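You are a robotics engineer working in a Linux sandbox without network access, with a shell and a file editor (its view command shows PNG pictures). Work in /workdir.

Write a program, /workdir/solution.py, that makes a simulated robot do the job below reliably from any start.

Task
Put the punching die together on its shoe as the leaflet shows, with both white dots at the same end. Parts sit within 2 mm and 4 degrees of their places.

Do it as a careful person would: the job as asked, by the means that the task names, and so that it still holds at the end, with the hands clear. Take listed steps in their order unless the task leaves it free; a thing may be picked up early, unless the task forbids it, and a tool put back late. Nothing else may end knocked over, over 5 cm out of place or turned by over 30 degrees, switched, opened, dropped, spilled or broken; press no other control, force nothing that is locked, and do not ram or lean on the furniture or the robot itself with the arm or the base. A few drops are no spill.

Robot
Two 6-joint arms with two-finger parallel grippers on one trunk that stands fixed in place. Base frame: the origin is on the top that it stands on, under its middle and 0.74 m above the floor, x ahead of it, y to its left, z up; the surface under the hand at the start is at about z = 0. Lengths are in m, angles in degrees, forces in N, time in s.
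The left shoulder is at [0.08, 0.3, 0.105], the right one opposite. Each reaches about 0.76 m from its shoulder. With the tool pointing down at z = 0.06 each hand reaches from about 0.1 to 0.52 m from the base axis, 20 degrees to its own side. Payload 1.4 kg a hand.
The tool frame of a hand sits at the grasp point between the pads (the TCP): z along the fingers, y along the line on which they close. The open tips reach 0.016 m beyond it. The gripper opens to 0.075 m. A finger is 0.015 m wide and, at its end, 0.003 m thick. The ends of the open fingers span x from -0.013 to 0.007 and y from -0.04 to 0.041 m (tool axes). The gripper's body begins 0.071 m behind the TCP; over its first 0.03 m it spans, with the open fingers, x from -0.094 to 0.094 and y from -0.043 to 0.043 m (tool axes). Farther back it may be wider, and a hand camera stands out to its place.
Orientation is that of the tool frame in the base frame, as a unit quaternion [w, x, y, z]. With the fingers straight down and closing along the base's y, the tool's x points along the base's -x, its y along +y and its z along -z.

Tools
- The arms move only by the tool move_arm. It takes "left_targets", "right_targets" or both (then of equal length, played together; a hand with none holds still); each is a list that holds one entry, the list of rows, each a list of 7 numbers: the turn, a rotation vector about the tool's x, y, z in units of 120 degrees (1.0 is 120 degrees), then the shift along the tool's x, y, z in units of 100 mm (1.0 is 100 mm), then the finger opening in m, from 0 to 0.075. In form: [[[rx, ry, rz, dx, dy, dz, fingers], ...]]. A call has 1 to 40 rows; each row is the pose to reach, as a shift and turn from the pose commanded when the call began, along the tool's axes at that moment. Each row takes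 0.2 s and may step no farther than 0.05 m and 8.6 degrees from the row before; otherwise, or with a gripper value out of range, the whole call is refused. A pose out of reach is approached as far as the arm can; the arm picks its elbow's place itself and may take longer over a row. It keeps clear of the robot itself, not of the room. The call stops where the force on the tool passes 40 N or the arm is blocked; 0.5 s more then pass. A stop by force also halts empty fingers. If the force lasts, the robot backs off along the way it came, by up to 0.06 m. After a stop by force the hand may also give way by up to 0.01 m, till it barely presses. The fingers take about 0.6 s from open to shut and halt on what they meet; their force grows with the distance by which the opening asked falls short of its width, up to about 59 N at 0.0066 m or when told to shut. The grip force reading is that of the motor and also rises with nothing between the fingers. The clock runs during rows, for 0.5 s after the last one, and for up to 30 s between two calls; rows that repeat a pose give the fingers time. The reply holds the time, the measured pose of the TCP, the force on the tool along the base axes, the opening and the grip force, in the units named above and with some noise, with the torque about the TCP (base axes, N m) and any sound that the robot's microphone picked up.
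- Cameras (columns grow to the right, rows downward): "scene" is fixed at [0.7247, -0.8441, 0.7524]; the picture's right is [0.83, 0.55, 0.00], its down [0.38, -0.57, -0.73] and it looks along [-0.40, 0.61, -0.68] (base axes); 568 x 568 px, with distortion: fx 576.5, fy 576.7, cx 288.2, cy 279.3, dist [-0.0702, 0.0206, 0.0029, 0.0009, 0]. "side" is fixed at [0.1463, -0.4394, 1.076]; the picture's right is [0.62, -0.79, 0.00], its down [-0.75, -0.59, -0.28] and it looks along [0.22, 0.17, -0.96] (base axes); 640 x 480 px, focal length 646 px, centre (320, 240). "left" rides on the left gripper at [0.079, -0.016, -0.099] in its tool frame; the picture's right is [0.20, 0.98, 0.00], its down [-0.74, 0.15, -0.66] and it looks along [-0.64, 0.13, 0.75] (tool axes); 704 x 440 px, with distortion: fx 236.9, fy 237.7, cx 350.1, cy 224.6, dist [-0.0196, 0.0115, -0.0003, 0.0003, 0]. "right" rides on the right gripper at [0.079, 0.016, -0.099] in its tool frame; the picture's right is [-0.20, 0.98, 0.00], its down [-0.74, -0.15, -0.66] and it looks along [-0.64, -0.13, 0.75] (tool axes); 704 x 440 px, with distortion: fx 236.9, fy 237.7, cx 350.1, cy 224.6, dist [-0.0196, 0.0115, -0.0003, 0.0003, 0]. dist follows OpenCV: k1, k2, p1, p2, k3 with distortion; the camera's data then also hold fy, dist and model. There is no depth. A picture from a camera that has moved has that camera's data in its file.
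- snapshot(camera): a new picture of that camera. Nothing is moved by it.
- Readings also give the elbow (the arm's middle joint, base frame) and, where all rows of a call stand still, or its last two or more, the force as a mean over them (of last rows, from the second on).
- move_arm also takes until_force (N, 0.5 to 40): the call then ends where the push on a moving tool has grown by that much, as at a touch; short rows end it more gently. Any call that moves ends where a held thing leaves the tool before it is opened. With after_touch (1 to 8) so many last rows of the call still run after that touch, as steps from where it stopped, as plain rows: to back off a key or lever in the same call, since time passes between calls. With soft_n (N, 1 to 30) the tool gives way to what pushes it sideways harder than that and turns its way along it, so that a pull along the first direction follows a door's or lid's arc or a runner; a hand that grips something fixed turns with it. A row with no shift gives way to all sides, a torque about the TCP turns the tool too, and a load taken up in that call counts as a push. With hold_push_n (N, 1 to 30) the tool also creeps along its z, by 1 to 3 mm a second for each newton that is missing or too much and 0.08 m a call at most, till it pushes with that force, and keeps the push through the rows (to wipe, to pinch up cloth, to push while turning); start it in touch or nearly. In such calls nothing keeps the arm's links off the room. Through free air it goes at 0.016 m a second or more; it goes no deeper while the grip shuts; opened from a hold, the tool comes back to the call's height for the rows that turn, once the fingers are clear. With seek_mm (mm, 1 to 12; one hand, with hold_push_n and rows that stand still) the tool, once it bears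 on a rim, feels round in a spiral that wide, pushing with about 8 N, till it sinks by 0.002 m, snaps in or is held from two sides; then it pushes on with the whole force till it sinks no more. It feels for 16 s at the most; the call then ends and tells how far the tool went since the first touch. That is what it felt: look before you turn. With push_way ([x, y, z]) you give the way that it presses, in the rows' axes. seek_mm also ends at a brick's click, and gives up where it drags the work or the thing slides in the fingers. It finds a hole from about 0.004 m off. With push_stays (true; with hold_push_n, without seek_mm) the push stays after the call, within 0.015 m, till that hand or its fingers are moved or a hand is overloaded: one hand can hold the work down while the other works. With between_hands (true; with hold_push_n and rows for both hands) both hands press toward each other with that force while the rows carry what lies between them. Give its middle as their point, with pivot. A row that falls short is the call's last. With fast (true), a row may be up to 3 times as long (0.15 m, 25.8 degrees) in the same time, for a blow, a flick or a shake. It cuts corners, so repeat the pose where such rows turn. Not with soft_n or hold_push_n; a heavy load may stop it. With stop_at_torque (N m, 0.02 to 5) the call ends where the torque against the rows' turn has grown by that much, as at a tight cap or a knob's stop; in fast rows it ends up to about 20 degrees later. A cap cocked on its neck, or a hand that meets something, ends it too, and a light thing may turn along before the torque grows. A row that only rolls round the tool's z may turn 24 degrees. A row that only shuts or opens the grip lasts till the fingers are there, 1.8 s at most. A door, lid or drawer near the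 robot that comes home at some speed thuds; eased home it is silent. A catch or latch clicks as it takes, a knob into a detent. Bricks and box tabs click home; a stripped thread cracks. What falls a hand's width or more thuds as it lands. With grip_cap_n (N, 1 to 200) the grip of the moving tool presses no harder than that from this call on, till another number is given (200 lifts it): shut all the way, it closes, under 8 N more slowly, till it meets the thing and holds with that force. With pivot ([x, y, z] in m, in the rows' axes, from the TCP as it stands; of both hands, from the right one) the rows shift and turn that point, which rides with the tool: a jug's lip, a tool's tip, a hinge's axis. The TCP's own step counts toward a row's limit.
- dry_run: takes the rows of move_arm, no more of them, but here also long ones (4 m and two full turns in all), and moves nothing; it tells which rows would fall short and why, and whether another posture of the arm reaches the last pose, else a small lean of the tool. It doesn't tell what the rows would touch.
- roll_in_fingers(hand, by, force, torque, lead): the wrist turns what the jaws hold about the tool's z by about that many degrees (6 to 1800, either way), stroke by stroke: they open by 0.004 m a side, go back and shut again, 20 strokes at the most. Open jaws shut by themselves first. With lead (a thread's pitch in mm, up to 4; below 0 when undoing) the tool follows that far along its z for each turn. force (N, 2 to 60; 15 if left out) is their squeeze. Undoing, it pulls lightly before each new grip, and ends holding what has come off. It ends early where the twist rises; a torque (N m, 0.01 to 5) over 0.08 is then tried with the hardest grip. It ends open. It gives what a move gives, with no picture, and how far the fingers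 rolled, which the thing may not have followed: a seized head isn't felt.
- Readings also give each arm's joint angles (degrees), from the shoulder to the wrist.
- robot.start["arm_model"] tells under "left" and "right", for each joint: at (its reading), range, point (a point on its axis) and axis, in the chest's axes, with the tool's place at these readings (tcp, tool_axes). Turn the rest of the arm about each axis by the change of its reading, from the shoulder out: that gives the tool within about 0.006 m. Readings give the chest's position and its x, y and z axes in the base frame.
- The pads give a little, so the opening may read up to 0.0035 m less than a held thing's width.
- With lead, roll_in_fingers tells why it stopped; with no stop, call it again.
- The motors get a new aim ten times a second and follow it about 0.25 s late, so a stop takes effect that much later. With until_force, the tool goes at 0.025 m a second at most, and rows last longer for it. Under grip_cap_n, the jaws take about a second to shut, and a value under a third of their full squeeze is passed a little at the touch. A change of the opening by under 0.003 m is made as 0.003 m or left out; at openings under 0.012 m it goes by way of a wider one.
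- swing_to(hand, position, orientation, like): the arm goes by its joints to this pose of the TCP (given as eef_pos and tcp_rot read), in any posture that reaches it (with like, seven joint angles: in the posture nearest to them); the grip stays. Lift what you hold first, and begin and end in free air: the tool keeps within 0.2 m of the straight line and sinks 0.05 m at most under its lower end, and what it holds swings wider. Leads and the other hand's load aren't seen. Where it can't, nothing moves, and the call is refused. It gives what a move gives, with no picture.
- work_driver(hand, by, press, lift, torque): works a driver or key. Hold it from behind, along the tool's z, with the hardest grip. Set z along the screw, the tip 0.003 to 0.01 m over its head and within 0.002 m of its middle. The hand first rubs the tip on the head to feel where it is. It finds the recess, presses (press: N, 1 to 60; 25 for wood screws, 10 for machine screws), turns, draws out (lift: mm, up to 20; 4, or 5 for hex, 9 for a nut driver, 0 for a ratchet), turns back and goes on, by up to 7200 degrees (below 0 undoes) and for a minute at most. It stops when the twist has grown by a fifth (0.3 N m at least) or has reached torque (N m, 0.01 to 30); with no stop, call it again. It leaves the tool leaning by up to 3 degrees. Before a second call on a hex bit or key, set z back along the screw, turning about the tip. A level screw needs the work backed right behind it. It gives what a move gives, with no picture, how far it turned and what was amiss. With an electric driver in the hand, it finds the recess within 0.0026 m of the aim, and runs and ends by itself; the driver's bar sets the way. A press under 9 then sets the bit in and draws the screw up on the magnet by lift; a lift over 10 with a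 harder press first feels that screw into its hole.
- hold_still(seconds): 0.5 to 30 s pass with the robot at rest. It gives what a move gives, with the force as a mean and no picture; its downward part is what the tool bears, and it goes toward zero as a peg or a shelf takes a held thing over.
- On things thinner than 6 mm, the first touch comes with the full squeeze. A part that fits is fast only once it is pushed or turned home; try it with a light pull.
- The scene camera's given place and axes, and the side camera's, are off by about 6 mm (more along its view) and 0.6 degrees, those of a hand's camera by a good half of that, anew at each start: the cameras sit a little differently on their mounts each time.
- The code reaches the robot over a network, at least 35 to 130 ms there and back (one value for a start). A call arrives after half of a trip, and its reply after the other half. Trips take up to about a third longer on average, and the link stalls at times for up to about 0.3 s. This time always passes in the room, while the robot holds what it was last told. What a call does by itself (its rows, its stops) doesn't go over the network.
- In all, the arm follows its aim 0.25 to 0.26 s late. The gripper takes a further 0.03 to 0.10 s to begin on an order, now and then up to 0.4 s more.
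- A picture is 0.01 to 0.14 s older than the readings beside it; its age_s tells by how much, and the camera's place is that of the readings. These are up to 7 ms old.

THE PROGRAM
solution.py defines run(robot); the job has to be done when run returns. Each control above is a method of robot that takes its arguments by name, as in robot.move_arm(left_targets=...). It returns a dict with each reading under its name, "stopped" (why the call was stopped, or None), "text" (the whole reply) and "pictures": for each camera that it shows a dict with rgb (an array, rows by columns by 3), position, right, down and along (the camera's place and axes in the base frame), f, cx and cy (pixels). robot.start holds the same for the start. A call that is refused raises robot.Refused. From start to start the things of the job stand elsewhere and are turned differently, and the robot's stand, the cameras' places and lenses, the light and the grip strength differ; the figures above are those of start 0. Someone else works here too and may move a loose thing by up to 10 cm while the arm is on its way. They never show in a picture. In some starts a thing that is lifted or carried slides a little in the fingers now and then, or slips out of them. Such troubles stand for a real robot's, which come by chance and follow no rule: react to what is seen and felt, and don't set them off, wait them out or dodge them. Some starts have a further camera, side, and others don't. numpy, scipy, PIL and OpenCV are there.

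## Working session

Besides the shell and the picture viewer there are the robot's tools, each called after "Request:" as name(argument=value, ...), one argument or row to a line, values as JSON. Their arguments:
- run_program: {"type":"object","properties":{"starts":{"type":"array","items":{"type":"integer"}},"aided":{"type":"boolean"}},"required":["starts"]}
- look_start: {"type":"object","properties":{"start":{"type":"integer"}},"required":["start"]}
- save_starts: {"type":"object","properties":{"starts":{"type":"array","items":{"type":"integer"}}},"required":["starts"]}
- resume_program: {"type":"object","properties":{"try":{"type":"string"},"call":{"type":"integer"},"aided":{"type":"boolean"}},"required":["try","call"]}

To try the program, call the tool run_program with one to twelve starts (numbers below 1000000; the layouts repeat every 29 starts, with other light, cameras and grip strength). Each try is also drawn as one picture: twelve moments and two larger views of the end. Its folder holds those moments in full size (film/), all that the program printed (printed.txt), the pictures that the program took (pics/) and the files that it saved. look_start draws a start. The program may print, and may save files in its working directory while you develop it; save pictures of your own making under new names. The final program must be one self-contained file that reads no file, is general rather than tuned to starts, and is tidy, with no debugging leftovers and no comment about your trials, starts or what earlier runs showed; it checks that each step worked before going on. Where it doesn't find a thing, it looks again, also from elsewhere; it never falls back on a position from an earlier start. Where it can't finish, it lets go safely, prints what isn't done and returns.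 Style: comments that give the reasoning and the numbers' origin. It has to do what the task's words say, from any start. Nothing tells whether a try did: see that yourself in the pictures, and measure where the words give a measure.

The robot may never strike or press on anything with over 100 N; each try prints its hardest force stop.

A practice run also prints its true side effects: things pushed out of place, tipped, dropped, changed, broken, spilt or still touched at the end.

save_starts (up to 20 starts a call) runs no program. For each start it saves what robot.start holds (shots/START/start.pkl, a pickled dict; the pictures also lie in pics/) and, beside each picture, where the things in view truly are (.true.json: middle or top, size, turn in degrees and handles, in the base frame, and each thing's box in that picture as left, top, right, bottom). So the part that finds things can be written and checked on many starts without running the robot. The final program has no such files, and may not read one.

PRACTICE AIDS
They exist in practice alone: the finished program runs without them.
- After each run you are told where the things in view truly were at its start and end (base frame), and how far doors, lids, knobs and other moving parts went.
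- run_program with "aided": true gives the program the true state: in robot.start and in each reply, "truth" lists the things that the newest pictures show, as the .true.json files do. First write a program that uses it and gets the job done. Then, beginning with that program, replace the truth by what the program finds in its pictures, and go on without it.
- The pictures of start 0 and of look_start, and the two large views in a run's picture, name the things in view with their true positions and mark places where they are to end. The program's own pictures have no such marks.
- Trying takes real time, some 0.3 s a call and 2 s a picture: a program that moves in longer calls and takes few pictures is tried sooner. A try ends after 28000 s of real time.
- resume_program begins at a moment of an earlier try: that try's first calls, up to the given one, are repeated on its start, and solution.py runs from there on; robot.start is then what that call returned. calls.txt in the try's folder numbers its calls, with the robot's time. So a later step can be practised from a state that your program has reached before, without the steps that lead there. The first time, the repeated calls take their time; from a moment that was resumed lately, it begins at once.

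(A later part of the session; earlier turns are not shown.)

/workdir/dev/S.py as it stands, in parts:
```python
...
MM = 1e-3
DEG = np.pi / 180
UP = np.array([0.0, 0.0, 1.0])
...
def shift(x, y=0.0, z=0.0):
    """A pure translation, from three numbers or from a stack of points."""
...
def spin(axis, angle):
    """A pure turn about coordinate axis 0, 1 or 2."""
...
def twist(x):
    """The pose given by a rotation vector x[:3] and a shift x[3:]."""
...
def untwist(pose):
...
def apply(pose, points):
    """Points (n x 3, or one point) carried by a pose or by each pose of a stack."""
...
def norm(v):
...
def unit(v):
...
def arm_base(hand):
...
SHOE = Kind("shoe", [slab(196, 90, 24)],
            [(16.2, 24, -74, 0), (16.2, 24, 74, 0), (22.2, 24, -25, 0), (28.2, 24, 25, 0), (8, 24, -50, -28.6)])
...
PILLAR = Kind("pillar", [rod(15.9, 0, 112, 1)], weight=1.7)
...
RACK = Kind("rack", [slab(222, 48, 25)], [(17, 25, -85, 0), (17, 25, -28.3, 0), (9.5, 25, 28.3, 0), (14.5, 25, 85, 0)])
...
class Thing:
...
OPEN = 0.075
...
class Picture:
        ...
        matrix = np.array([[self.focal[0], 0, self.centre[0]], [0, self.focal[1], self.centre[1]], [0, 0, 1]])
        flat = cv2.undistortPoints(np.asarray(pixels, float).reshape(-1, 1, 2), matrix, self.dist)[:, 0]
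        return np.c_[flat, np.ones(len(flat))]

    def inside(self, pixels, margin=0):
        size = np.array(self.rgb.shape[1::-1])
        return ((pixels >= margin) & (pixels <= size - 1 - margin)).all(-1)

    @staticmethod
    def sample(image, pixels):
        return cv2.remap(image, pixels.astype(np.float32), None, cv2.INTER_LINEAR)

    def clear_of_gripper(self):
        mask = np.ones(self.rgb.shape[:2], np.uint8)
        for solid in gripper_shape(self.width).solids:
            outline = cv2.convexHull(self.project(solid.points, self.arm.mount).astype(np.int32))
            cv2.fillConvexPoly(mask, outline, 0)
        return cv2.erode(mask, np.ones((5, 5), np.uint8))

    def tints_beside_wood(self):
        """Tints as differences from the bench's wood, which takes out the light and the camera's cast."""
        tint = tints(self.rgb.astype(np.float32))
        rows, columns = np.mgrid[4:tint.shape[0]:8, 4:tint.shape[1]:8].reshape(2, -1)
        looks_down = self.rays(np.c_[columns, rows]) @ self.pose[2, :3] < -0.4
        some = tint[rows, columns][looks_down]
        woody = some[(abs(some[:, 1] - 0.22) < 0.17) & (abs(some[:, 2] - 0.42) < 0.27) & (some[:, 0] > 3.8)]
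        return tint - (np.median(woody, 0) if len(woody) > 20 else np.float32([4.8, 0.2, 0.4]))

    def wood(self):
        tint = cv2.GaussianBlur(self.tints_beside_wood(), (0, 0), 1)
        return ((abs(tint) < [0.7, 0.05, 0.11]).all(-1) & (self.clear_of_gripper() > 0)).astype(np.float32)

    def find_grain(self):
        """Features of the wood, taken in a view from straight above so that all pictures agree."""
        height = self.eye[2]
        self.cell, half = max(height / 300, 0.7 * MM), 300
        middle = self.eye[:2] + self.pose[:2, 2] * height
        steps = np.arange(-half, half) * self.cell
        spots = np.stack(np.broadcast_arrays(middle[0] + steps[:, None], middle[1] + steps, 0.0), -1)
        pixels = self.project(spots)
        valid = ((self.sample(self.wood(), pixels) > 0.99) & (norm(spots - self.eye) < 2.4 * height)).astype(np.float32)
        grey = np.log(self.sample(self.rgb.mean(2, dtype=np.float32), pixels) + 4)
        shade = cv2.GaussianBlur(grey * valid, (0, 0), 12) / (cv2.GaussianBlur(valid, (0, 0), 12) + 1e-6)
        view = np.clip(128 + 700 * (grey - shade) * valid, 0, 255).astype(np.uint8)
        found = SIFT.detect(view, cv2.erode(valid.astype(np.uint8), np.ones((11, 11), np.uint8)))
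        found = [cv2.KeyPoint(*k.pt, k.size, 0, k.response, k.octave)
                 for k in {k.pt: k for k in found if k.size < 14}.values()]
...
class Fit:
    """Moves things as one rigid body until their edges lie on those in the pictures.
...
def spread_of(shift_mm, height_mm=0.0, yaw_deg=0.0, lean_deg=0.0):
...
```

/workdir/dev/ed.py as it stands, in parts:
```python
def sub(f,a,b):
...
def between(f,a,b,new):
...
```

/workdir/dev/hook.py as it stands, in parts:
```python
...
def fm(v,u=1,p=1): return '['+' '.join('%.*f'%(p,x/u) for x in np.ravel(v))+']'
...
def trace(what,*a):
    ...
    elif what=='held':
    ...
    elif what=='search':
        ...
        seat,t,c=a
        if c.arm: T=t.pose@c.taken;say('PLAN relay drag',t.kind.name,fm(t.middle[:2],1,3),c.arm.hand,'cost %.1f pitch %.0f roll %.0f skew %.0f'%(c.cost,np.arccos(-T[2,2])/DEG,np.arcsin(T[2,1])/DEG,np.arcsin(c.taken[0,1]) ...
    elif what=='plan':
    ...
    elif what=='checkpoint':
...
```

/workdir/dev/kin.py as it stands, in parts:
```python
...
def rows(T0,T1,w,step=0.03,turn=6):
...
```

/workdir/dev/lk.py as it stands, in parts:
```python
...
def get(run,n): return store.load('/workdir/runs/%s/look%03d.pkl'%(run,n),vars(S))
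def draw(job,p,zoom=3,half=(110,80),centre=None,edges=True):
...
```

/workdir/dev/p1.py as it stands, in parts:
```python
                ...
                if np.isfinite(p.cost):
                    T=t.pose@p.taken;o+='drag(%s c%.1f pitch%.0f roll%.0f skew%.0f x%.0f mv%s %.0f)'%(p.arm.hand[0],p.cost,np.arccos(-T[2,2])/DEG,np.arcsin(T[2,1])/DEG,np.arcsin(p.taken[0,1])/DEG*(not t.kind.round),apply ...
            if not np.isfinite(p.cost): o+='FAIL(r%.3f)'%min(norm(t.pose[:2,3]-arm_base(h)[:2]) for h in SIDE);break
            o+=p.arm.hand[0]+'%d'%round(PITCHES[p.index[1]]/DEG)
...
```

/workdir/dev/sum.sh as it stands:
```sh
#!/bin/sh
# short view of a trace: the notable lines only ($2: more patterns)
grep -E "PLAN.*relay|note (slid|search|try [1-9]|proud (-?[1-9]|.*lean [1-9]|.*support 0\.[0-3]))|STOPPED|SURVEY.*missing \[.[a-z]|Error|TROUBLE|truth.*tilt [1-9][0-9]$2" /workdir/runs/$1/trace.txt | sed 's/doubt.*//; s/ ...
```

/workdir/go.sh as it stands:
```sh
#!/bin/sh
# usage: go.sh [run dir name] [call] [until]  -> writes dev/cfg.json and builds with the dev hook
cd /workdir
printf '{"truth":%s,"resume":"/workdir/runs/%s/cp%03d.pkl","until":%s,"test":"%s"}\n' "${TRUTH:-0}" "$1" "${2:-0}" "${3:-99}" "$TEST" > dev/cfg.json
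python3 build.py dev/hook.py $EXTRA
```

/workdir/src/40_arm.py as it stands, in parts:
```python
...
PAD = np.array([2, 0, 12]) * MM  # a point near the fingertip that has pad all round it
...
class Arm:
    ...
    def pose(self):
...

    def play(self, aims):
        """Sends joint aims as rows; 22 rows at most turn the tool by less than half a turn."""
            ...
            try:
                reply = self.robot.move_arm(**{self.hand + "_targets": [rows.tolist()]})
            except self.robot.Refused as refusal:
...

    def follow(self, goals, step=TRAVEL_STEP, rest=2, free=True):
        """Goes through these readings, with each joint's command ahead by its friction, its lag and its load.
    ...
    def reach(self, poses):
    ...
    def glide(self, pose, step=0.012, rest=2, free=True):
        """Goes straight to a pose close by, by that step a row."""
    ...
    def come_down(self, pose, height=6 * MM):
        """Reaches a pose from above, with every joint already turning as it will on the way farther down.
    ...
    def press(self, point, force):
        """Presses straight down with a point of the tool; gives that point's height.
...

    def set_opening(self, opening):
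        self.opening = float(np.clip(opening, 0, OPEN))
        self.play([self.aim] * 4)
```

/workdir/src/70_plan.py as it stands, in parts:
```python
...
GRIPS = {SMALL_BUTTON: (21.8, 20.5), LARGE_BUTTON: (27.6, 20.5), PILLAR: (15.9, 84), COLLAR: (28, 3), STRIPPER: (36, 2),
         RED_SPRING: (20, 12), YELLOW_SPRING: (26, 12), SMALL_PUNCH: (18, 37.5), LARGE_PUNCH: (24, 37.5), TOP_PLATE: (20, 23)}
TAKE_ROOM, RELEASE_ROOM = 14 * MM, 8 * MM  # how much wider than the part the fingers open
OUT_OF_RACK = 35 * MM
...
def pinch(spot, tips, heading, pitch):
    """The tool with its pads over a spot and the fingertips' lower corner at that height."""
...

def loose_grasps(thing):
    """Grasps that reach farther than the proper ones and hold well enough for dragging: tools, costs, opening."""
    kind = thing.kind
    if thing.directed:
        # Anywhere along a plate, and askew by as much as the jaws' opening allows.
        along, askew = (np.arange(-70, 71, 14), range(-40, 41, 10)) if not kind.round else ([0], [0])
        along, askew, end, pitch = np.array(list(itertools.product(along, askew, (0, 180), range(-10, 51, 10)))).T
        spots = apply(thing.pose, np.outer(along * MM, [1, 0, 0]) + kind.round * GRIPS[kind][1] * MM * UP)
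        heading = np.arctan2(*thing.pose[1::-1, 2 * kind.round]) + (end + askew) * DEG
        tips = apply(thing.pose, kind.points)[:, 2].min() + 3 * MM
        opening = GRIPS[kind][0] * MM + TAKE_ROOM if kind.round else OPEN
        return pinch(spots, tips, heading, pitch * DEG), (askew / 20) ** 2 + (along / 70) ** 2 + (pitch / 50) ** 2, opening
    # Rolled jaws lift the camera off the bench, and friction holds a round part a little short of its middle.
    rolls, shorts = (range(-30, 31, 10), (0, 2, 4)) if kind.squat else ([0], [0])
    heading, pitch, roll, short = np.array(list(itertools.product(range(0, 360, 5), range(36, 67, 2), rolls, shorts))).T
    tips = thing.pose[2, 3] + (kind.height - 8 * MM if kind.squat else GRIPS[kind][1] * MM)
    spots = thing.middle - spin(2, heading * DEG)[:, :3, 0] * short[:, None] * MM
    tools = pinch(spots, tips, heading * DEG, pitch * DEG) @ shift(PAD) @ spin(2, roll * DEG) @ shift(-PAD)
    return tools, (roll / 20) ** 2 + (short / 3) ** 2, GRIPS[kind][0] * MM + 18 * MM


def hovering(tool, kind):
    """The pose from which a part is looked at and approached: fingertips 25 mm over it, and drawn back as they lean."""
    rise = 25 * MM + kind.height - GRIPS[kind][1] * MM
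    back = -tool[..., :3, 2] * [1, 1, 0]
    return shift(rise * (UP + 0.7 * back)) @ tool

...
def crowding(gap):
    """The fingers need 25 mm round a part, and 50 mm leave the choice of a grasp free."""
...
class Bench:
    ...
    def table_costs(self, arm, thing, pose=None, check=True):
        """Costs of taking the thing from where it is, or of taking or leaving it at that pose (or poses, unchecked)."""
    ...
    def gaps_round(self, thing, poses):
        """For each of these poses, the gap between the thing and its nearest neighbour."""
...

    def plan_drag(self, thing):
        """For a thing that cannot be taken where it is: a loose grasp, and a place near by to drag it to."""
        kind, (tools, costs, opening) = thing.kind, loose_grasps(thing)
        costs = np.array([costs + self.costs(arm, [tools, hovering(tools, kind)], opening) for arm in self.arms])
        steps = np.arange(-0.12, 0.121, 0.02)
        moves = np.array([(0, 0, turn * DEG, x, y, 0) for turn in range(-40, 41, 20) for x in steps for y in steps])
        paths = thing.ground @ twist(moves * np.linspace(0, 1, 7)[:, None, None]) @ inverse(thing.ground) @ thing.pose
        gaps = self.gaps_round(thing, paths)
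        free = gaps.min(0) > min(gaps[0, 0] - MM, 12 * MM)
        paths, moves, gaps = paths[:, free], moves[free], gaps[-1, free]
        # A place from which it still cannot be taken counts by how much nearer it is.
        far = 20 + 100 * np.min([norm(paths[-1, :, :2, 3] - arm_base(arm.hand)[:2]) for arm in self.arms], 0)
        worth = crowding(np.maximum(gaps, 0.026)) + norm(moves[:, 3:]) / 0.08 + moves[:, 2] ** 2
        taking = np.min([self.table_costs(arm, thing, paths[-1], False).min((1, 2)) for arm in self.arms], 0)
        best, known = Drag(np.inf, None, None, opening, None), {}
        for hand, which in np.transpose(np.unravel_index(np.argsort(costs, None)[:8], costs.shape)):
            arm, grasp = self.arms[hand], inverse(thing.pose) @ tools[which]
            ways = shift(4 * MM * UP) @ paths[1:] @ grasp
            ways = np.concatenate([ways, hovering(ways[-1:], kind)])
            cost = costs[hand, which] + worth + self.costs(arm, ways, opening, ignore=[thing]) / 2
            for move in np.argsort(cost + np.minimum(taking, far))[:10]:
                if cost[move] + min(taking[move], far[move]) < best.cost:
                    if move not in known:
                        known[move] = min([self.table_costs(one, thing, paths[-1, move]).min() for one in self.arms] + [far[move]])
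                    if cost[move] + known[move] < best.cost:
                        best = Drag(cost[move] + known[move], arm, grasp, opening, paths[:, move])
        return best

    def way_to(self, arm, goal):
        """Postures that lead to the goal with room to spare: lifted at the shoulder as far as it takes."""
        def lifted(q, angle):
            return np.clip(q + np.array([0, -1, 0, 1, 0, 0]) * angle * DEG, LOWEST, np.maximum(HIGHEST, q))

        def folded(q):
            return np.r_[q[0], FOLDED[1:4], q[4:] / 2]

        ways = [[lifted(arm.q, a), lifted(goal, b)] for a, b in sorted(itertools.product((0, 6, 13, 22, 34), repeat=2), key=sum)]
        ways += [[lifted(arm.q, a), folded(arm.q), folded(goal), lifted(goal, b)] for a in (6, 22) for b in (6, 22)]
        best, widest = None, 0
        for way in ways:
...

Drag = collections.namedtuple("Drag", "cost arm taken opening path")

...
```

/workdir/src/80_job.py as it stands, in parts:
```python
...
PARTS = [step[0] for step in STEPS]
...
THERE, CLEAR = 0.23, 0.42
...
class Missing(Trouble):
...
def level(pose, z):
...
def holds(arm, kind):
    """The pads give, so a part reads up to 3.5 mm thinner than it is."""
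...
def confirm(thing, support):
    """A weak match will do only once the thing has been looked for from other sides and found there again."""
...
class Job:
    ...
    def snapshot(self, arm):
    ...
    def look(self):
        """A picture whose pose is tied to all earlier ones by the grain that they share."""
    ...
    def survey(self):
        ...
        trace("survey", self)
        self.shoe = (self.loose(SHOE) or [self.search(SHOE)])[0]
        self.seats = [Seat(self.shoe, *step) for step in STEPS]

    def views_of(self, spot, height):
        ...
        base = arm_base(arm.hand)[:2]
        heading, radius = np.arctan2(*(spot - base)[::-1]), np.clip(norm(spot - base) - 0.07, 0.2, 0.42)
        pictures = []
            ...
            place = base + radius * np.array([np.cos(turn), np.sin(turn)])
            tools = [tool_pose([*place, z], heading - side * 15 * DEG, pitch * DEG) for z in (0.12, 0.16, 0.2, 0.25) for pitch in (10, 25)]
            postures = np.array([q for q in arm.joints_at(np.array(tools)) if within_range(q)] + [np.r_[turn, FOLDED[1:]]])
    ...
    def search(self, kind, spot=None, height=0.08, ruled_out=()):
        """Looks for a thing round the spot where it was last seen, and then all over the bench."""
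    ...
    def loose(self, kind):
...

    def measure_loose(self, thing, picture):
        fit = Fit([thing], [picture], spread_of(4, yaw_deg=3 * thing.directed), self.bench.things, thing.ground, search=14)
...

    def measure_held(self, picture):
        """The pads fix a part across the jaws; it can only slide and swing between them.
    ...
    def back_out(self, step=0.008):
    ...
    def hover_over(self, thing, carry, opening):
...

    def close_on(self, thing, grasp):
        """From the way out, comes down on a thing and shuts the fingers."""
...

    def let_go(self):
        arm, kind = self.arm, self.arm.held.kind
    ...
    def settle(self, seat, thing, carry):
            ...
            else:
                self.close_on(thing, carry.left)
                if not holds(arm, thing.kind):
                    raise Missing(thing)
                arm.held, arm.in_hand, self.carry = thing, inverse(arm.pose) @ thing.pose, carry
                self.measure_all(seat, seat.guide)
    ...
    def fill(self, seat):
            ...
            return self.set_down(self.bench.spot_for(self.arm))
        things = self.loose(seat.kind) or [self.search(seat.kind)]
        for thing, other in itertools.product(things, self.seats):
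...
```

```bash
cd /workdir && for s in 43 34 40 56; do echo "== $s"; N=22 dev/sum.sh 022_start$s '|PLAN|note width|fit loose|truth' | cut -c1-125; done
```

```text
== 43
44 SURVEY 14 missing ['small punch'] errors [-0.2 0.0 0.4 2.0 -0.9 1.2] [-0.1 0.4 -0.3 -0.6 -1.6 -1.8]
44 PLAN relay drag stripper plate [0.679 0.269] left cost 10.7 pitch 50 roll 0 skew -40 [-60 0] turn -40
46 fit loose stripper plate sup 0.77 n 222 x [0.0 0.0 -0.3] [-4.1 -0.5 -0.0] -0.31 
50 width 0.0 of 36.0
50 TROUBLE the stripper plate is not where it was | width 0.0 tool [678 320 24]
51 truth stripper plate [0.675, 0.271, 0.006] -106.0 tilt 0 [0.0, 0.011]
51 truth spotting blue tin [0.905, 0.226, 0.03] -135.0 tilt 0 [0.0, 0.06]
58 search stripper plate [0.68 0.27] 0.61U[674 276 6] 0.43U[667 253 6] 0.34U[681 302 6] t 140
58 PLAN relay drag stripper plate [0.674 0.276] left cost 7.0 pitch 50 roll -0 skew -30 [-60 -0] turn -40
61 fit loose stripper plate sup 0.79 n 251 x [0.0 -0.0 -0.2] [-3.4 -0.6 -0.0] -0.03 
65 width 0.0 of 36.0
65 TROUBLE the stripper plate is not where it was | width 0.0 tool [675 297 22]
66 truth stripper plate [0.677, 0.273, 0.006] -115.0 tilt 0 [0.0, 0.011]
73 search stripper plate [0.67 0.28] 0.62U[674 278 6] 0.43U[665 256 6] 0.36U[684 300 6] t 170
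73 truth stripper plate [0.676, 0.273, 0.006] -114.0 tilt 0 [0.0, 0.011]
73 PLAN relay drag stripper plate [0.674 0.278] left cost 6.0 pitch 50 roll 0 skew -20 [-60 -20] turn -40
76 fit loose stripper plate sup 0.74 n 299 x [0.0 -0.0 -0.0] [-2.8 0.3 0.0] 0.17 
80 width 0.0 of 36.0
80 TROUBLE the stripper plate is not where it was | width 0.0 tool [674 273 26]
81 truth stripper plate [0.679, 0.273, 0.006] -118.0 tilt 0 [0.0, 0.011]
88 search stripper plate [0.67 0.28] 0.61U[678 278 6] 0.41U[667 257 6] 0.35U[689 298 6] t 201
88 PLAN relay drag stripper plate [0.678 0.278] left cost 5.4 pitch 50 roll 0 skew -20 [-60 -20] turn -40
== 34
44 PLAN relay drag stripper plate [0.642 0.301] left cost 5.8 pitch 40 roll -0 skew 30 [-20 0] turn -40
46 fit loose stripper plate sup 0.79 n 275 x [0.0 0.0 -0.2] [-3.6 1.3 0.0] 0.45 
50 width 35.8 of 36.0
60 search stripper plate [0.62 0.30] 0.58U[629 311 5] 0.34U[651 315 5] 0.33U[604 306 5] t 147
60 truth stripper plate [0.625, 0.309, 0.006] 11.0 tilt 0 [0.0, 0.011]
60 PLAN stripper plate 0 at [0.629 0.311] left cost 1.6 pitch 25 drop 0 t 147
62 fit loose stripper plate sup 0.81 n 277 x [0.0 -0.0 -0.1] [-0.2 -1.0 0.0] 0.17 
66 width 35.8 of 36.0
67 fit loose stripper plate sup 0.66 n 232 x [0.0 -0.0 0.0] [0.1 0.2 0.0] 0.25 
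== 40
44 PLAN relay drag large button [0.797 -0.262] right cost 6.6 pitch 62 roll 18 skew 0 [-80 -20] turn -20
47 fit loose large button sup 0.61 n 132 x [-0.0 0.0 -0.0] [5.4 -1.0 0.0] 0.41 
48 TROUBLE out of the right arm's reach | width 46.0 tool [776 -264 57]
49 truth strip stock carton [0.997, -0.318, 0.035] -49.0 tilt 0 [0.0, 0.07]
50 PLAN relay drag large button [0.803 -0.263] right cost 8.1 pitch 66 roll 27 skew 0 [-100 0] turn 0
52 fit loose large button sup 0.42 n 134 x [0.0 0.0 0.0] [5.7 -4.1 0.0] 0.14 
52 TROUBLE the large button is not where it was | width 46.0 tool [772 -263 63]
58 search large button [0.80 -0.26] 0.53U[797 -263 14] 0.49L[632 -367 30] 0.26L[727 -186 14] t 149
58 PLAN relay drag large button [0.797 -0.263] right cost 7.6 pitch 62 roll 18 skew 0 [-80 -20] turn -20
60 fit loose large button sup 0.62 n 132 x [0.0 0.0 0.0] [3.6 -2.2 0.0] 0.27 
62 TROUBLE out of the right arm's reach | width 46.0 tool [785 -267 40]
64 PLAN relay drag large button [0.801 -0.265] right cost 8.1 pitch 66 roll 27 skew 0 [-80 -20] turn 0
66 fit loose large button sup 0.45 n 136 x [-0.0 -0.0 0.0] [3.6 -1.5 0.0] 0.39 
70 width 0.0 of 27.6
70 TROUBLE the large button is not where it was | width 0.0 tool [796 -268 35]
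71 truth large die button [0.792, -0.252, 0.014] 98.0 tilt 0 [0.0, 0.028]
78 search large button [0.80 -0.27] 0.57U[794 -249 14] 0.44L[629 -368 32] 0.35L[795 -250 14] t 195
78 truth large die button [0.79, -0.252, 0.014] 96.0 tilt 0 [0.0, 0.028]
78 PLAN relay drag large button [0.794 -0.249] right cost 6.2 pitch 62 roll 18 skew 0 [-80 -40] turn -20
80 fit loose large button sup 0.60 n 135 x [0.0 0.0 -0.0] [2.0 -1.6 0.0] -0.00 
84 width 26.4 of 27.6
86 STOPPED stopped in row 10 (right hand): the held thing left the tool; the commanded pose is now the measured one | time_s:
== 56
44 PLAN relay drag yellow spring [0.721 -0.139] right cost 6.8 pitch 58 roll 0 skew -0 [-40 -80] turn -0
47 fit loose yellow spring sup 0.60 n 123 x [0.0 0.0 0.0] [3.6 3.0 0.0] 0.02 
48 TROUBLE out of the right arm's reach | width 44.0 tool [707 -155 61]
49 truth strip stock carton [0.926, -0.247, 0.035] -49.0 tilt 0 [0.0, 0.07]
50 PLAN relay drag yellow spring [0.725 -0.136] right cost 8.4 pitch 58 roll 0 skew -0 [-40 -80] turn 0
52 fit loose yellow spring sup 0.38 n 134 x [0.0 0.0 -0.0] [-7.6 -7.9 -0.0] -0.28 
52 TROUBLE the yellow spring is not where it was | width 44.0 tool [700 -164 68]
59 search yellow spring [0.73 -0.14] 0.45U[722 -139 14] 0.29L[729 -136 13] 0.21L[940 -243 13] t 149
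59 PLAN relay drag yellow spring [0.722 -0.139] right cost 6.6 pitch 58 roll 0 skew -0 [-40 -80] turn 0
61 fit loose yellow spring sup 0.58 n 127 x [0.0 -0.0 -0.0] [1.5 -1.3 -0.0] -0.39 
65 width 0.0 of 26.0
65 TROUBLE the yellow spring is not where it was | width 0.0 tool [720 -145 40]
66 truth yellow die spring [0.748, -0.106, 0.014] -20.0 tilt 0 [0.0, 0.028]
73 search yellow spring [0.72 -0.14] 0.25L[925 -269 13] 0.25U[745 -110 14] 0.22L[761 -102 13] t 174
77 search yellow spring [0.45 -0.11] 0.04U[381 -101 60] 0.04U[382 -100 59] 0.03U[381 -100 65] t 182
81 search yellow spring [0.45 -0.33] 0.04U[381 -101 60] 0.04U[382 -100 59] 0.03U[381 -100 65] t 190
86 search yellow spring [0.45 0.11] 0.03U[381 -100 58] 0.03U[381 -100 58] 0.03U[381 -101 65] t 202
91 search yellow spring [0.45 -0.55] 0.03U[381 -100 58] t 211
96 search yellow spring [0.22 -0.11] 0.11L[147 -30 38] t 220
100 search yellow spring [0.22 -0.33] 0.06U[381 -101 61] 0.05U[381 -101 62] 0.05L[430 -138 13] t 228
105 search yellow spring [0.45 0.33] 0.06U[381 -101 61] 0.06U[381 -101 62] t 236
109 search yellow spring [0.22 0.11] 0.06U[381 -101 61] 0.06U[381 -101 63] 0.05U[381 -101 65] t 244
```

```bash
cd /workdir && awk '$1>=44 && $1<=50' runs/022_start43/trace.txt | cut -c1-150 | tail -9; echo; awk '$1>=60 && $1<=70' runs/022_start40/trace.txt | cut -c1-150 | grep -v PLAN; awk '$1>=80 && $1<=100' runs/022_start40/trace.txt | cut -c1-150 | grep -v PLAN| head -14; ls runs/022_start40/*.pkl runs/022_start43/look* | xargs -n1 basename | tr '\n' ' '; cd dev; cat > x1.py <<'E'
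from lk import *
ims=[]
for run,n in (('022_start43',46),('022_start43',51),('022_start34',51),('022_start40',66),('022_start40',71),('022_start40',85)):
    job,p,tr=get(run,n);ims.append(draw(job,p,zoom=1,half=(200,130),centre=apply(p.tool,PAD+[0,0,0.01])))
cv2.imwrite('/workdir/v/a.png',np.vstack([np.hstack(ims[:3]),np.hstack(ims[3:])])[...,::-1])
E
python3 x1.py
```

```text
44 PLAN relay drag stripper plate [0.679 0.269] left cost 10.7 pitch 50 roll 0 skew -40 [-60 0] turn -40
45  travel left [-7 64 32 51 -38 -41] err [-0.1 -2.8 2.7] bias [-0.0 0.1 -0.2 0.1 -0.1 0.2]
46  look grain 114 links 0 own [0.00 0.00 0.00] [0.0 0.0 0.0]
46   fit loose stripper plate sup 0.77 n 222 x [0.0 0.0 -0.3] [-4.1 -0.5 -0.0] -0.31 doubt [0.00 0.00 0.08] [0.06 0.12 0.00]
47  down  z33.2 rtz [-0.8 -1.1 -1.9] turn [0.1 0.4 -0.2] eq [-0.1 0.1 0.2 0.0 0.0 0.2] Fz 1
48  glide z13.8 rtz [0.3 0.4 3.0] turn [0.1 -0.4 -0.2] eq [0.0 -0.9 1.2 -0.9 0.0 0.3] Fz 2
49  push  z9.4 rtz [4.1 -1.2 1.5] turn [0.0 -0.6 -0.1] eq [-0.1 1.0 -2.1 0.3 -0.1 0.0] Fz -0
50   note width 0.0 of 36.0
50 TROUBLE the stripper plate is not where it was | width 0.0 tool [678 320 24]

60  look grain 112 links 0 own [0.00 0.00 0.00] [0.0 0.0 0.0]
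60   fit loose large button sup 0.62 n 132 x [0.0 0.0 0.0] [3.6 -2.2 0.0] 0.27 doubt [0.00 0.00 0.00] [0.25 0.10 0.00]
61  down  z49.0 rtz [0.0 -0.2 1.7] turn [-0.0 -0.1 -0.0] eq [-0.0 -0.2 0.1 -0.1 0.0 -0.0] Fz 3
62  glide z30.5 rtz [0.1 -1.2 1.7] turn [-0.2 -0.1 0.1] eq [-0.1 0.0 -0.4 0.3 -0.1 -0.2] Fz 2
62 TROUBLE out of the right arm's reach | width 46.0 tool [785 -267 40]
63  look grain 0 links 0 own [0.00 0.00 0.00] [0.0 0.0 0.0]
64  glide z58.8 rtz [0.2 0.7 0.1] turn [-0.0 -0.0 0.1] eq [0.1 0.1 -0.1 0.1 0.0 -0.0] Fz -1
64 CHECKPOINT
65  travel right [2 61 50 2 2 30] err [-0.1 -1.4 -2.0] bias [0.0 -0.2 0.2 -0.2 -0.0 -0.0]
66  look grain 90 links 0 own [0.00 0.00 0.00] [0.0 0.0 0.0]
66   fit loose large button sup 0.45 n 136 x [-0.0 -0.0 0.0] [3.6 -1.5 0.0] 0.39 doubt [0.00 0.00 0.00] [0.30 0.15 0.00]
67  down  z48.9 rtz [0.3 -0.6 2.3] turn [0.1 -0.1 -0.3] eq [-0.0 -0.1 -0.2 0.2 0.2 0.2] Fz 2
68  glide z30.4 rtz [0.6 -0.4 3.9] turn [-0.1 -0.2 0.1] eq [-0.0 -0.0 -0.7 0.5 -0.1 -0.2] Fz 1
69  push  z26.2 rtz [1.0 -0.2 2.3] turn [-0.1 -0.3 0.1] eq [-0.0 0.3 -0.9 0.3 -0.1 -0.1] Fz 2
70   note width 0.0 of 27.6
70 TROUBLE the large button is not where it was | width 0.0 tool [796 -268 35]
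80  look grain 109 links 0 own [0.00 0.00 0.00] [0.0 0.0 0.0]
80   fit loose large button sup 0.60 n 135 x [0.0 0.0 -0.0] [2.0 -1.6 0.0] -0.00 doubt [0.00 0.00 0.00] [0.25 0.10 0.00]
81  down  z49.0 rtz [-0.9 0.0 0.3] turn [-0.1 0.1 0.1] eq [0.0 -0.3 0.6 -0.1 -0.0 -0.2] Fz 3
82  glide z30.5 rtz [1.6 -1.2 3.1] turn [-0.1 -0.2 0.1] eq [-0.1 1.1 -2.7 1.4 -0.1 -0.2] Fz 1
83  push  z26.3 rtz [-0.3 -0.2 -1.7] turn [-0.1 0.2 0.1] eq [-0.0 0.2 -0.2 0.2 -0.1 -0.1] Fz 0
84   note width 26.4 of 27.6
85  look grain 0 links 0 own [0.00 0.00 0.00] [0.0 0.0 0.0]
86 STOPPED stopped in row 10 (right hand): the held thing left the tool; the commanded pose is now the measured one | time_s: 207.4
86 TROUBLE stopped in row 10 (right hand): the held thing left the tool; the commanded pose is now the measured one | width 0.0 tool [736 -271 31]
87  look grain 0 links 0 own [0.00 0.00 0.00] [0.0 0.0 0.0]
87    truth large die button [0.773, -0.27, 0.014] 110.0 tilt 0 [0.0, 0.028]
89  glide z58.8 rtz [0.8 -0.5 1.9] turn [-0.1 0.0 -0.0] eq [-0.0 0.4 -1.1 0.8 0.0 -0.1] Fz -2
90  travel right [-3 34 60 77 -2 -23] err [-2.2 -0.6 -0.8] bias [0.0 -0.1 0.4 -0.4 -0.0 0.0]
92  look grain 819 links 308 own [-0.01 -0.01 -0.07] [-0.1 -0.0 0.2]
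cp044.pkl cp050.pkl cp058.pkl cp064.pkl cp078.pkl look047.pkl look049.pkl look052.pkl look053.pkl look056.pkl look058.pkl look060.pkl look063.pkl look066.pkl look071.pkl look076.pkl look078.pkl look080.pkl look085.pkl look087.pkl look092.pkl look094.pkl steers.pkl look046.pkl look051.pkl look056.pkl look058.pkl look061.pkl look066.pkl look071.pkl look073.pkl look076.pkl look081.pkl look086.pkl look088.pkl look091.pkl look096.pkl look101.pkl look103.pkl look106.pkl look111.pkl look115.pkl 
```

View /workdir/v/a.png

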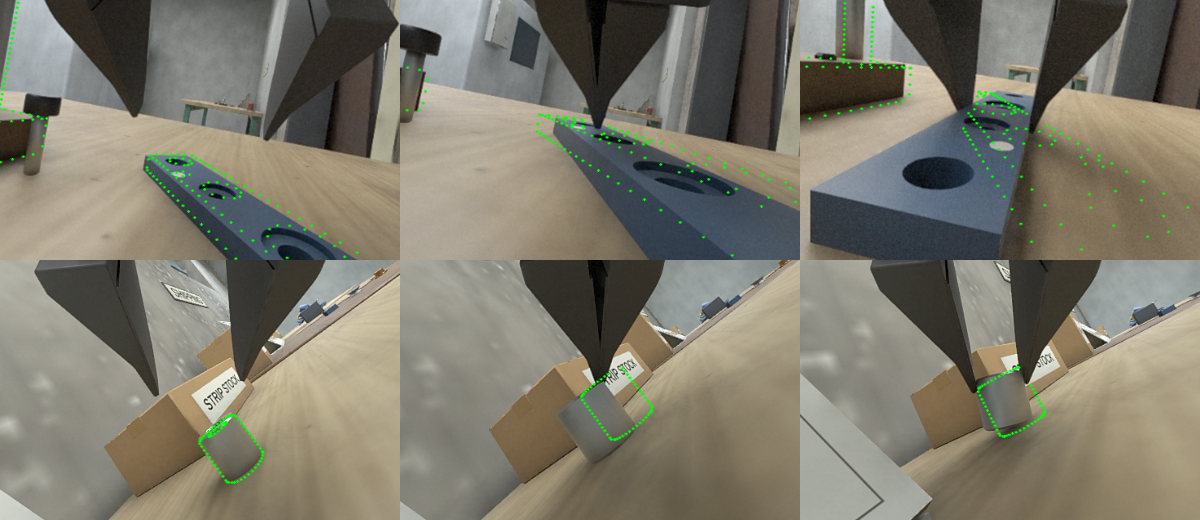

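```bash
cd /workdir
cat > dev/x2.py <<'E'
from ed import *
F='src/70_plan.py'
between(F,'def loose_grasps(','def hovering(','''def loose_grasps(thing):
    """Grasps that reach farther than the proper ones and hold well enough for dragging.

    Gives tool poses, their costs, the turn that the shutting jaws give the thing, and the opening.
    """
    kind = thing.kind
    if thing.directed:
        # Anywhere along a plate, and askew by as much as the jaws' opening allows.
        along, askew = (np.arange(-70, 71, 14), range(-40, 41, 10)) if not kind.round else ([0], [0])
        along, askew, end, pitch = np.array(list(itertools.product(along, askew, (0, 180), range(-10, 51, 5)))).T
        spots = apply(thing.pose, np.outer(along * MM, [1, 0, 0]) + kind.round * GRIPS[kind][1] * MM * UP)
        heading = np.arctan2(*thing.pose[1::-1, 2 * kind.round]) + (end + askew) * DEG
        tools = pinch(spots, apply(thing.pose, kind.points)[:, 2].min() + 2 * MM, heading, pitch * DEG)
        costs = (askew / 20) ** 2 + (along / 70) ** 2 + (pitch / 35) ** 2
        return tools, costs, askew * DEG, GRIPS[kind][0] * MM + TAKE_ROOM if kind.round else OPEN
    # Rolled jaws lift the camera off the bench. Should they slip, they had better push the part back than away.
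    rolls, beyond = (range(-30, 31, 10), (0, 2, 4)) if kind.squat else ([0], [0])
    heading, pitch, roll, beyond = np.array(list(itertools.product(range(0, 360, 5), range(36, 67, 2), rolls, beyond))).T
    tips = thing.pose[2, 3] + (kind.height - 9 * MM if kind.squat else GRIPS[kind][1] * MM)
    spots = thing.middle + spin(2, heading * DEG)[:, :3, 0] * beyond[:, None] * MM
    tools = pinch(spots, tips, heading * DEG, pitch * DEG) @ shift(PAD) @ spin(2, roll * DEG) @ shift(-PAD)
    return tools, (roll / 20) ** 2 + (4 - beyond) / 2, np.zeros(len(tools)), GRIPS[kind][0] * MM + TAKE_ROOM


''')
between(F,'    def plan_drag(','    def way_to(','''    def plan_drag(self, thing):
        """For a thing that cannot be taken where it is: a loose grasp, and a place near by to drag it to."""
        tools, costs, turns, opening = loose_grasps(thing)
        costs = np.array([costs + self.costs(arm, [tools, hovering(tools, thing.kind)], opening) for arm in self.arms])
        hands, which = np.nonzero(np.isfinite(costs))
        if not len(hands):
            return Drag(np.inf, None, None, opening, None)
        pads = apply(tools[which], PAD)
        turned = shift(pads) @ spin(2, np.outer([0.5, 1], turns[which])) @ shift(-pads) @ thing.pose
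        costs = costs[hands, which] + np.maximum(10 * MM - self.gaps_round(thing, turned).min(0), 0) / (2 * MM)
        drags = []
        for i in np.argsort(costs)[:6]:
            arm, tool = self.arms[hands[i]], tools[which[i]]
            cost, path = self.best_drag(thing, turned[1, i], arm, tool, opening)
            drags.append(Drag(costs[i] + cost, arm, inverse(thing.pose) @ tool, opening, path))
        return min(drags, key=lambda drag: drag.cost)

    def best_drag(self, thing, pose, arm, tool, opening):
        """The cost and the moves of the best straight drag for a thing that the tool holds in that pose."""
        steps, ground = np.arange(-0.12, 0.121, 0.03), Thing(thing.kind, pose).ground
        ends = np.array([(0, 0, turn * DEG, x, y, 0) for turn in range(-50, 51, 25) for x in steps for y in steps])
        moves = ground @ twist(ends * np.linspace(0, 1, 7)[1:, None, None]) @ inverse(ground)
        gaps = self.gaps_round(thing, moves @ pose)
        # A little of its weight is taken, which keeps the fingertips off the bench.
        moves, places = shift(3 * MM * UP) @ moves, moves[-1] @ pose
        tools = np.concatenate([moves @ tool, hovering(moves[-1:] @ tool, thing.kind)])
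        cost = self.costs(arm, tools, opening, gaps.min(0) > min(self.gaps_round(thing, pose) - MM, 12 * MM), [thing]) / 2
        cost += crowding(np.maximum(gaps[-1], 0.026)) + norm(ends[:, 3:]) / 0.08 + 2 * ends[:, 2] ** 2
        # A place from which it still cannot be taken counts by how near it is.
        far = 20 + 100 * np.min([norm(places[:, :2, 3] - arm_base(one.hand)[:2]) for one in self.arms], 0)
        likely = cost + np.min([self.table_costs(one, thing, places, False).min((1, 2)) for one in self.arms] + [far], 0)
        best = np.inf, None
        for i in np.argsort(likely)[:8]:
            if likely[i] < best[0]:
                taking = min([self.table_costs(one, thing, places[i]).min() for one in self.arms] + [far[i]])
                best = min(best, (cost[i] + taking, moves[:, i]), key=lambda one: one[0])
        return best

''')
sub(F,'"cost arm taken opening path"','"cost arm taken opening moves"')
F='src/40_arm.py'
sub(F,"    def play(self, aims):","    def play(self, aims, **options):")
sub(F,'''[rows.tolist()]})''','''[rows.tolist()]}, **options)''')
sub(F,'''    def set_opening(self, opening):
        self.opening = float(np.clip(opening, 0, OPEN))
        self.play([self.aim] * 4)
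''','''    def set_opening(self, opening, squeeze=200):
        """The squeeze (N) is the fingers' full one unless it is given."""
        self.opening = float(np.clip(opening, 0, OPEN))
        self.play([self.aim] * (4 if squeeze == 200 else 7), grip_cap_n=squeeze)
''')
F='src/80_job.py'
between(F,'    def measure_loose(','    def measure_held(','''    @staticmethod
    def correct(picture, error):
        arm = picture.arm
        picture.pose, arm.local = error @ picture.pose, error @ arm.local
        if arm.held:
            arm.held.pose = error @ arm.held.pose

    def measure_loose(self, thing, picture):
        """What seems to lift a thing is the camera's error, which is larger in a view too flat to show the grain."""
        spread = spread_of(4, 0.7 if picture.own.any() else 3, 3 * thing.directed)
        fit = Fit([thing], [picture], spread, self.bench.things, thing.ground, search=14)
        trace("fit", "loose", thing, fit)
        confirm(thing, fit.support)
        error = shift(-fit.x[5] * UP)
        thing.pose = error @ fit.move @ thing.pose
        self.correct(picture, error)

    def measure_assembly(self, picture, search=0):
        """The shoe lies flat on the bench, so what seems to lift or tilt it is the camera's error as well."""
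        things = self.assembly
        fit = Fit(things, [picture], spread_of(3 if search else 1, 0.5, 1, 0.12), self.bench.things, search=search)
        trace("fit", "assembly", self.shoe, fit)
        if fit.support < THERE:
            raise Missing(self.shoe)
        shoe = level(fit.move @ self.shoe.pose, 0)
        self.correct(picture, shoe @ inverse(fit.move @ self.shoe.pose))
        move = shoe @ inverse(self.shoe.pose)
        for thing in things:
            thing.pose = move @ thing.pose

''')
between(F,'    def close_on(','    def let_go(','''    def reach_for(self, thing, grasp):
        """From the way out, brings the open fingers down round a thing."""
        arm, tool = self.arm, thing.pose @ grasp
        away = (self.way_out - tool)[:3, 3]
        arm.come_down(shift(0.7 * away) @ tool, 0.3 * away[2])
        arm.glide(shift(unit(away) * 5 * MM) @ tool, 0.008)
        arm.glide(tool, 0.003, free=False)

    def close_on(self, thing, grasp):
        self.reach_for(thing, grasp)
        self.arm.set_opening(0)
        trace("note", f"width {self.arm.width / MM:.1f} of {GRIPS[thing.kind][0]:.1f}")
        if not holds(self.arm, thing.kind):
            raise Missing(thing)

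    def take(self, thing, carry):
        arm, kind = carry.arm, thing.kind
        self.hover_over(thing, carry, GRIPS[kind][0] * MM + TAKE_ROOM)
        self.close_on(thing, carry.taken)
        picture = self.look()
        thing.doubted = 1  # the fingers have felt it, so a weak match will do
        self.measure_loose(thing, picture)
        if kind is PILLAR:
            self.way_out = shift(OUT_OF_RACK * UP) @ thing.pose @ carry.taken
        thing.pose, thing.doubted = thing.pose @ carry.taken @ inverse(carry.left), 0
        arm.held, arm.in_hand, self.carry = thing, inverse(picture.tool) @ thing.pose, carry
        trace("held", arm, carry)
        self.back_out(0.006)

    def drag(self, thing, drag):
        arm, planned = drag.arm, thing.pose
        self.hover_over(thing, drag, drag.opening)
        self.reach_for(thing, drag.taken)
        if thing.kind.round:
            # A stretched arm places its fingers poorly, and a hard pinch beside the middle would shoot the part away.
            thing.doubted = max(thing.doubted, 1)
            self.measure_loose(thing, self.look())
            arm.glide(thing.pose @ drag.taken, 0.002, free=False)
            arm.set_opening(0, squeeze=15)
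        else:
            # Leaning fingers would climb a plate's edge, so they are kept down on the bench.
            arm.glide(shift(-3 * MM * UP) @ thing.pose @ drag.taken, 0.002, free=False)
            arm.press(PAD, 6)
            arm.set_opening(0)
        trace("note", f"width {arm.width / MM:.1f} of {GRIPS[thing.kind][0]:.1f}")
        trace("look", self, self.snapshot(arm))
        self.lost.append(thing)  # it may turn in so loose a grasp
        if arm.width / MM > GRIPS[thing.kind][0] - 8:
            tools = drag.moves @ planned @ drag.taken
            arm.follow(arm.reach(tools), 0.01, free=False)
            thing.pose, self.way_out = drag.moves[-1] @ planned, hovering(tools[-1], thing.kind)
        arm.set_opening(drag.opening)
        self.back_out()

''')
sub(F,'''                self.close_on(thing, carry.left)
                if not holds(arm, thing.kind):
                    raise Missing(thing)
''','''                self.close_on(thing, carry.left)
''')
sub(F,'''        self.shoe = (self.loose(SHOE) or [self.search(SHOE)])[0]
''','''        # Whatever was hidden is looked for at once, or the arms might knock it over.
        for kind in dict.fromkeys([SHOE] + PARTS):
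            while sum(thing.kind is kind for thing in self.bench.things) < max(PARTS.count(kind), 1):
                self.search(kind, height=0.13)
        self.shoe = next(thing for thing in self.bench.things if thing.kind is SHOE)
''')
sub(F,"self.loose(seat.kind) or [self.search(seat.kind)]","self.loose(seat.kind)")
sub(F,"np.clip(norm(spot - base) - 0.07, 0.2, 0.42)","np.clip(norm(spot - base) - 0.07, 0.2, 0.52)")
sub(F,"for z in (0.12, 0.16, 0.2, 0.25) for pitch in (10, 25)]","for z in (0.12, 0.16, 0.2, 0.25) for pitch in (10, 25, 35)]")
sub('dev/hook.py',"fm((c.path[-1]-t.pose)[:2,3],MM,0),'turn %.0f'%(untwist(c.path[-1]@inverse(t.pose))[2]/DEG))","fm((c.moves[-1]@t.pose-t.pose)[:2,3],MM,0),'turn %.0f'%(untwist(c.moves[-1])[2]/DEG)) if c.moves is not None else 0")
between('dev/p1.py',"                    T=t.pose@p.taken;","            if not np.isfinite(p.cost): o+='FAIL","""                    T=t.pose@p.taken;sk=np.arcsin(-p.taken[0,1]*np.sign(p.taken[1,1]))*(not t.kind.round);pad=apply(T,PAD);o+='drag(%s c%.1f pitch%.0f roll%.0f skew%.0f x%.0f mv%s %.0f)'%(p.arm.hand[0],p.cost,np.arccos(-T[2,2])/DEG,np.arcsin(T[2,1])/DEG,sk/DEG,apply(p.taken,PAD)[0]/MM,((p.moves[-1]@t.pose-t.pose)[:2,3]/MM).round(),untwist(p.moves[-1])[2]/DEG);t.pose=shift(-3*MM*UP)@p.moves[-1]@shift(pad)@spin(2,sk)@shift(-pad)@t.pose;continue
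""")
E
cd dev && python3 x2.py && cd .. && ./go.sh none 0 && cd dev && (python3 p1.py 5 7 13 14 > ../v/pa.txt 2>&1 & python3 p1.py 11 21 22 27 > ../v/pb.txt 2>&1; wait; cat ../v/pa.txt ../v/pb.txt | sed 's/ [A-Z]*:[lr][-0-9+]*\b//g')
cat > x3.py <<'E'
from lk import *
job,p,tr=get('022_start43',46);print([(t.kind.name,t.pose[:2,3].round(3)) for t in job.bench.things if 'punch' in t.kind.name or t.kind in(RACK,PILLAR)])
E
python3 x3.py
```

```text
5 31s  SP:drag(l c6.6 pitch40 roll0 skew-30 x0 mv[0. 0.] -25)l30
7 28s  SP:drag(l c6.6 pitch40 roll0 skew-30 x-14 mv[-30.   0.] 0)l30
13 26s  SP:drag(l c9.7 pitch50 roll0 skew40 x-56 mv[-43. -50.] 25)l30
14 24s  SP:drag(l c10.1 pitch50 roll0 skew-40 x-42 mv[-37. -10.] -25)l25
11 33s  LB:drag(r c10.3 pitch64 roll27 skew0 x-0 mv[-90.   0.] 0)r45>r10
21 29s  C:drag(r c6.5 pitch50 roll8 skew0 x0 mv[-30. -30.] -25)r40
22 31s  C:drag(r c3.3 pitch52 roll0 skew-0 x3 mv[-120.    0.] 0)r25+4>r5
27 29s >r10 YS:drag(r c6.8 pitch60 roll9 skew-0 x2 mv[-120.  -90.] 0)r25
[('large punch', array([0.45, 0.39])), ('pillar', array([0.56, 0.4 ])), ('pillar', array([0.52, 0.36])), ('rack', array([0.5 , 0.34]))]
```

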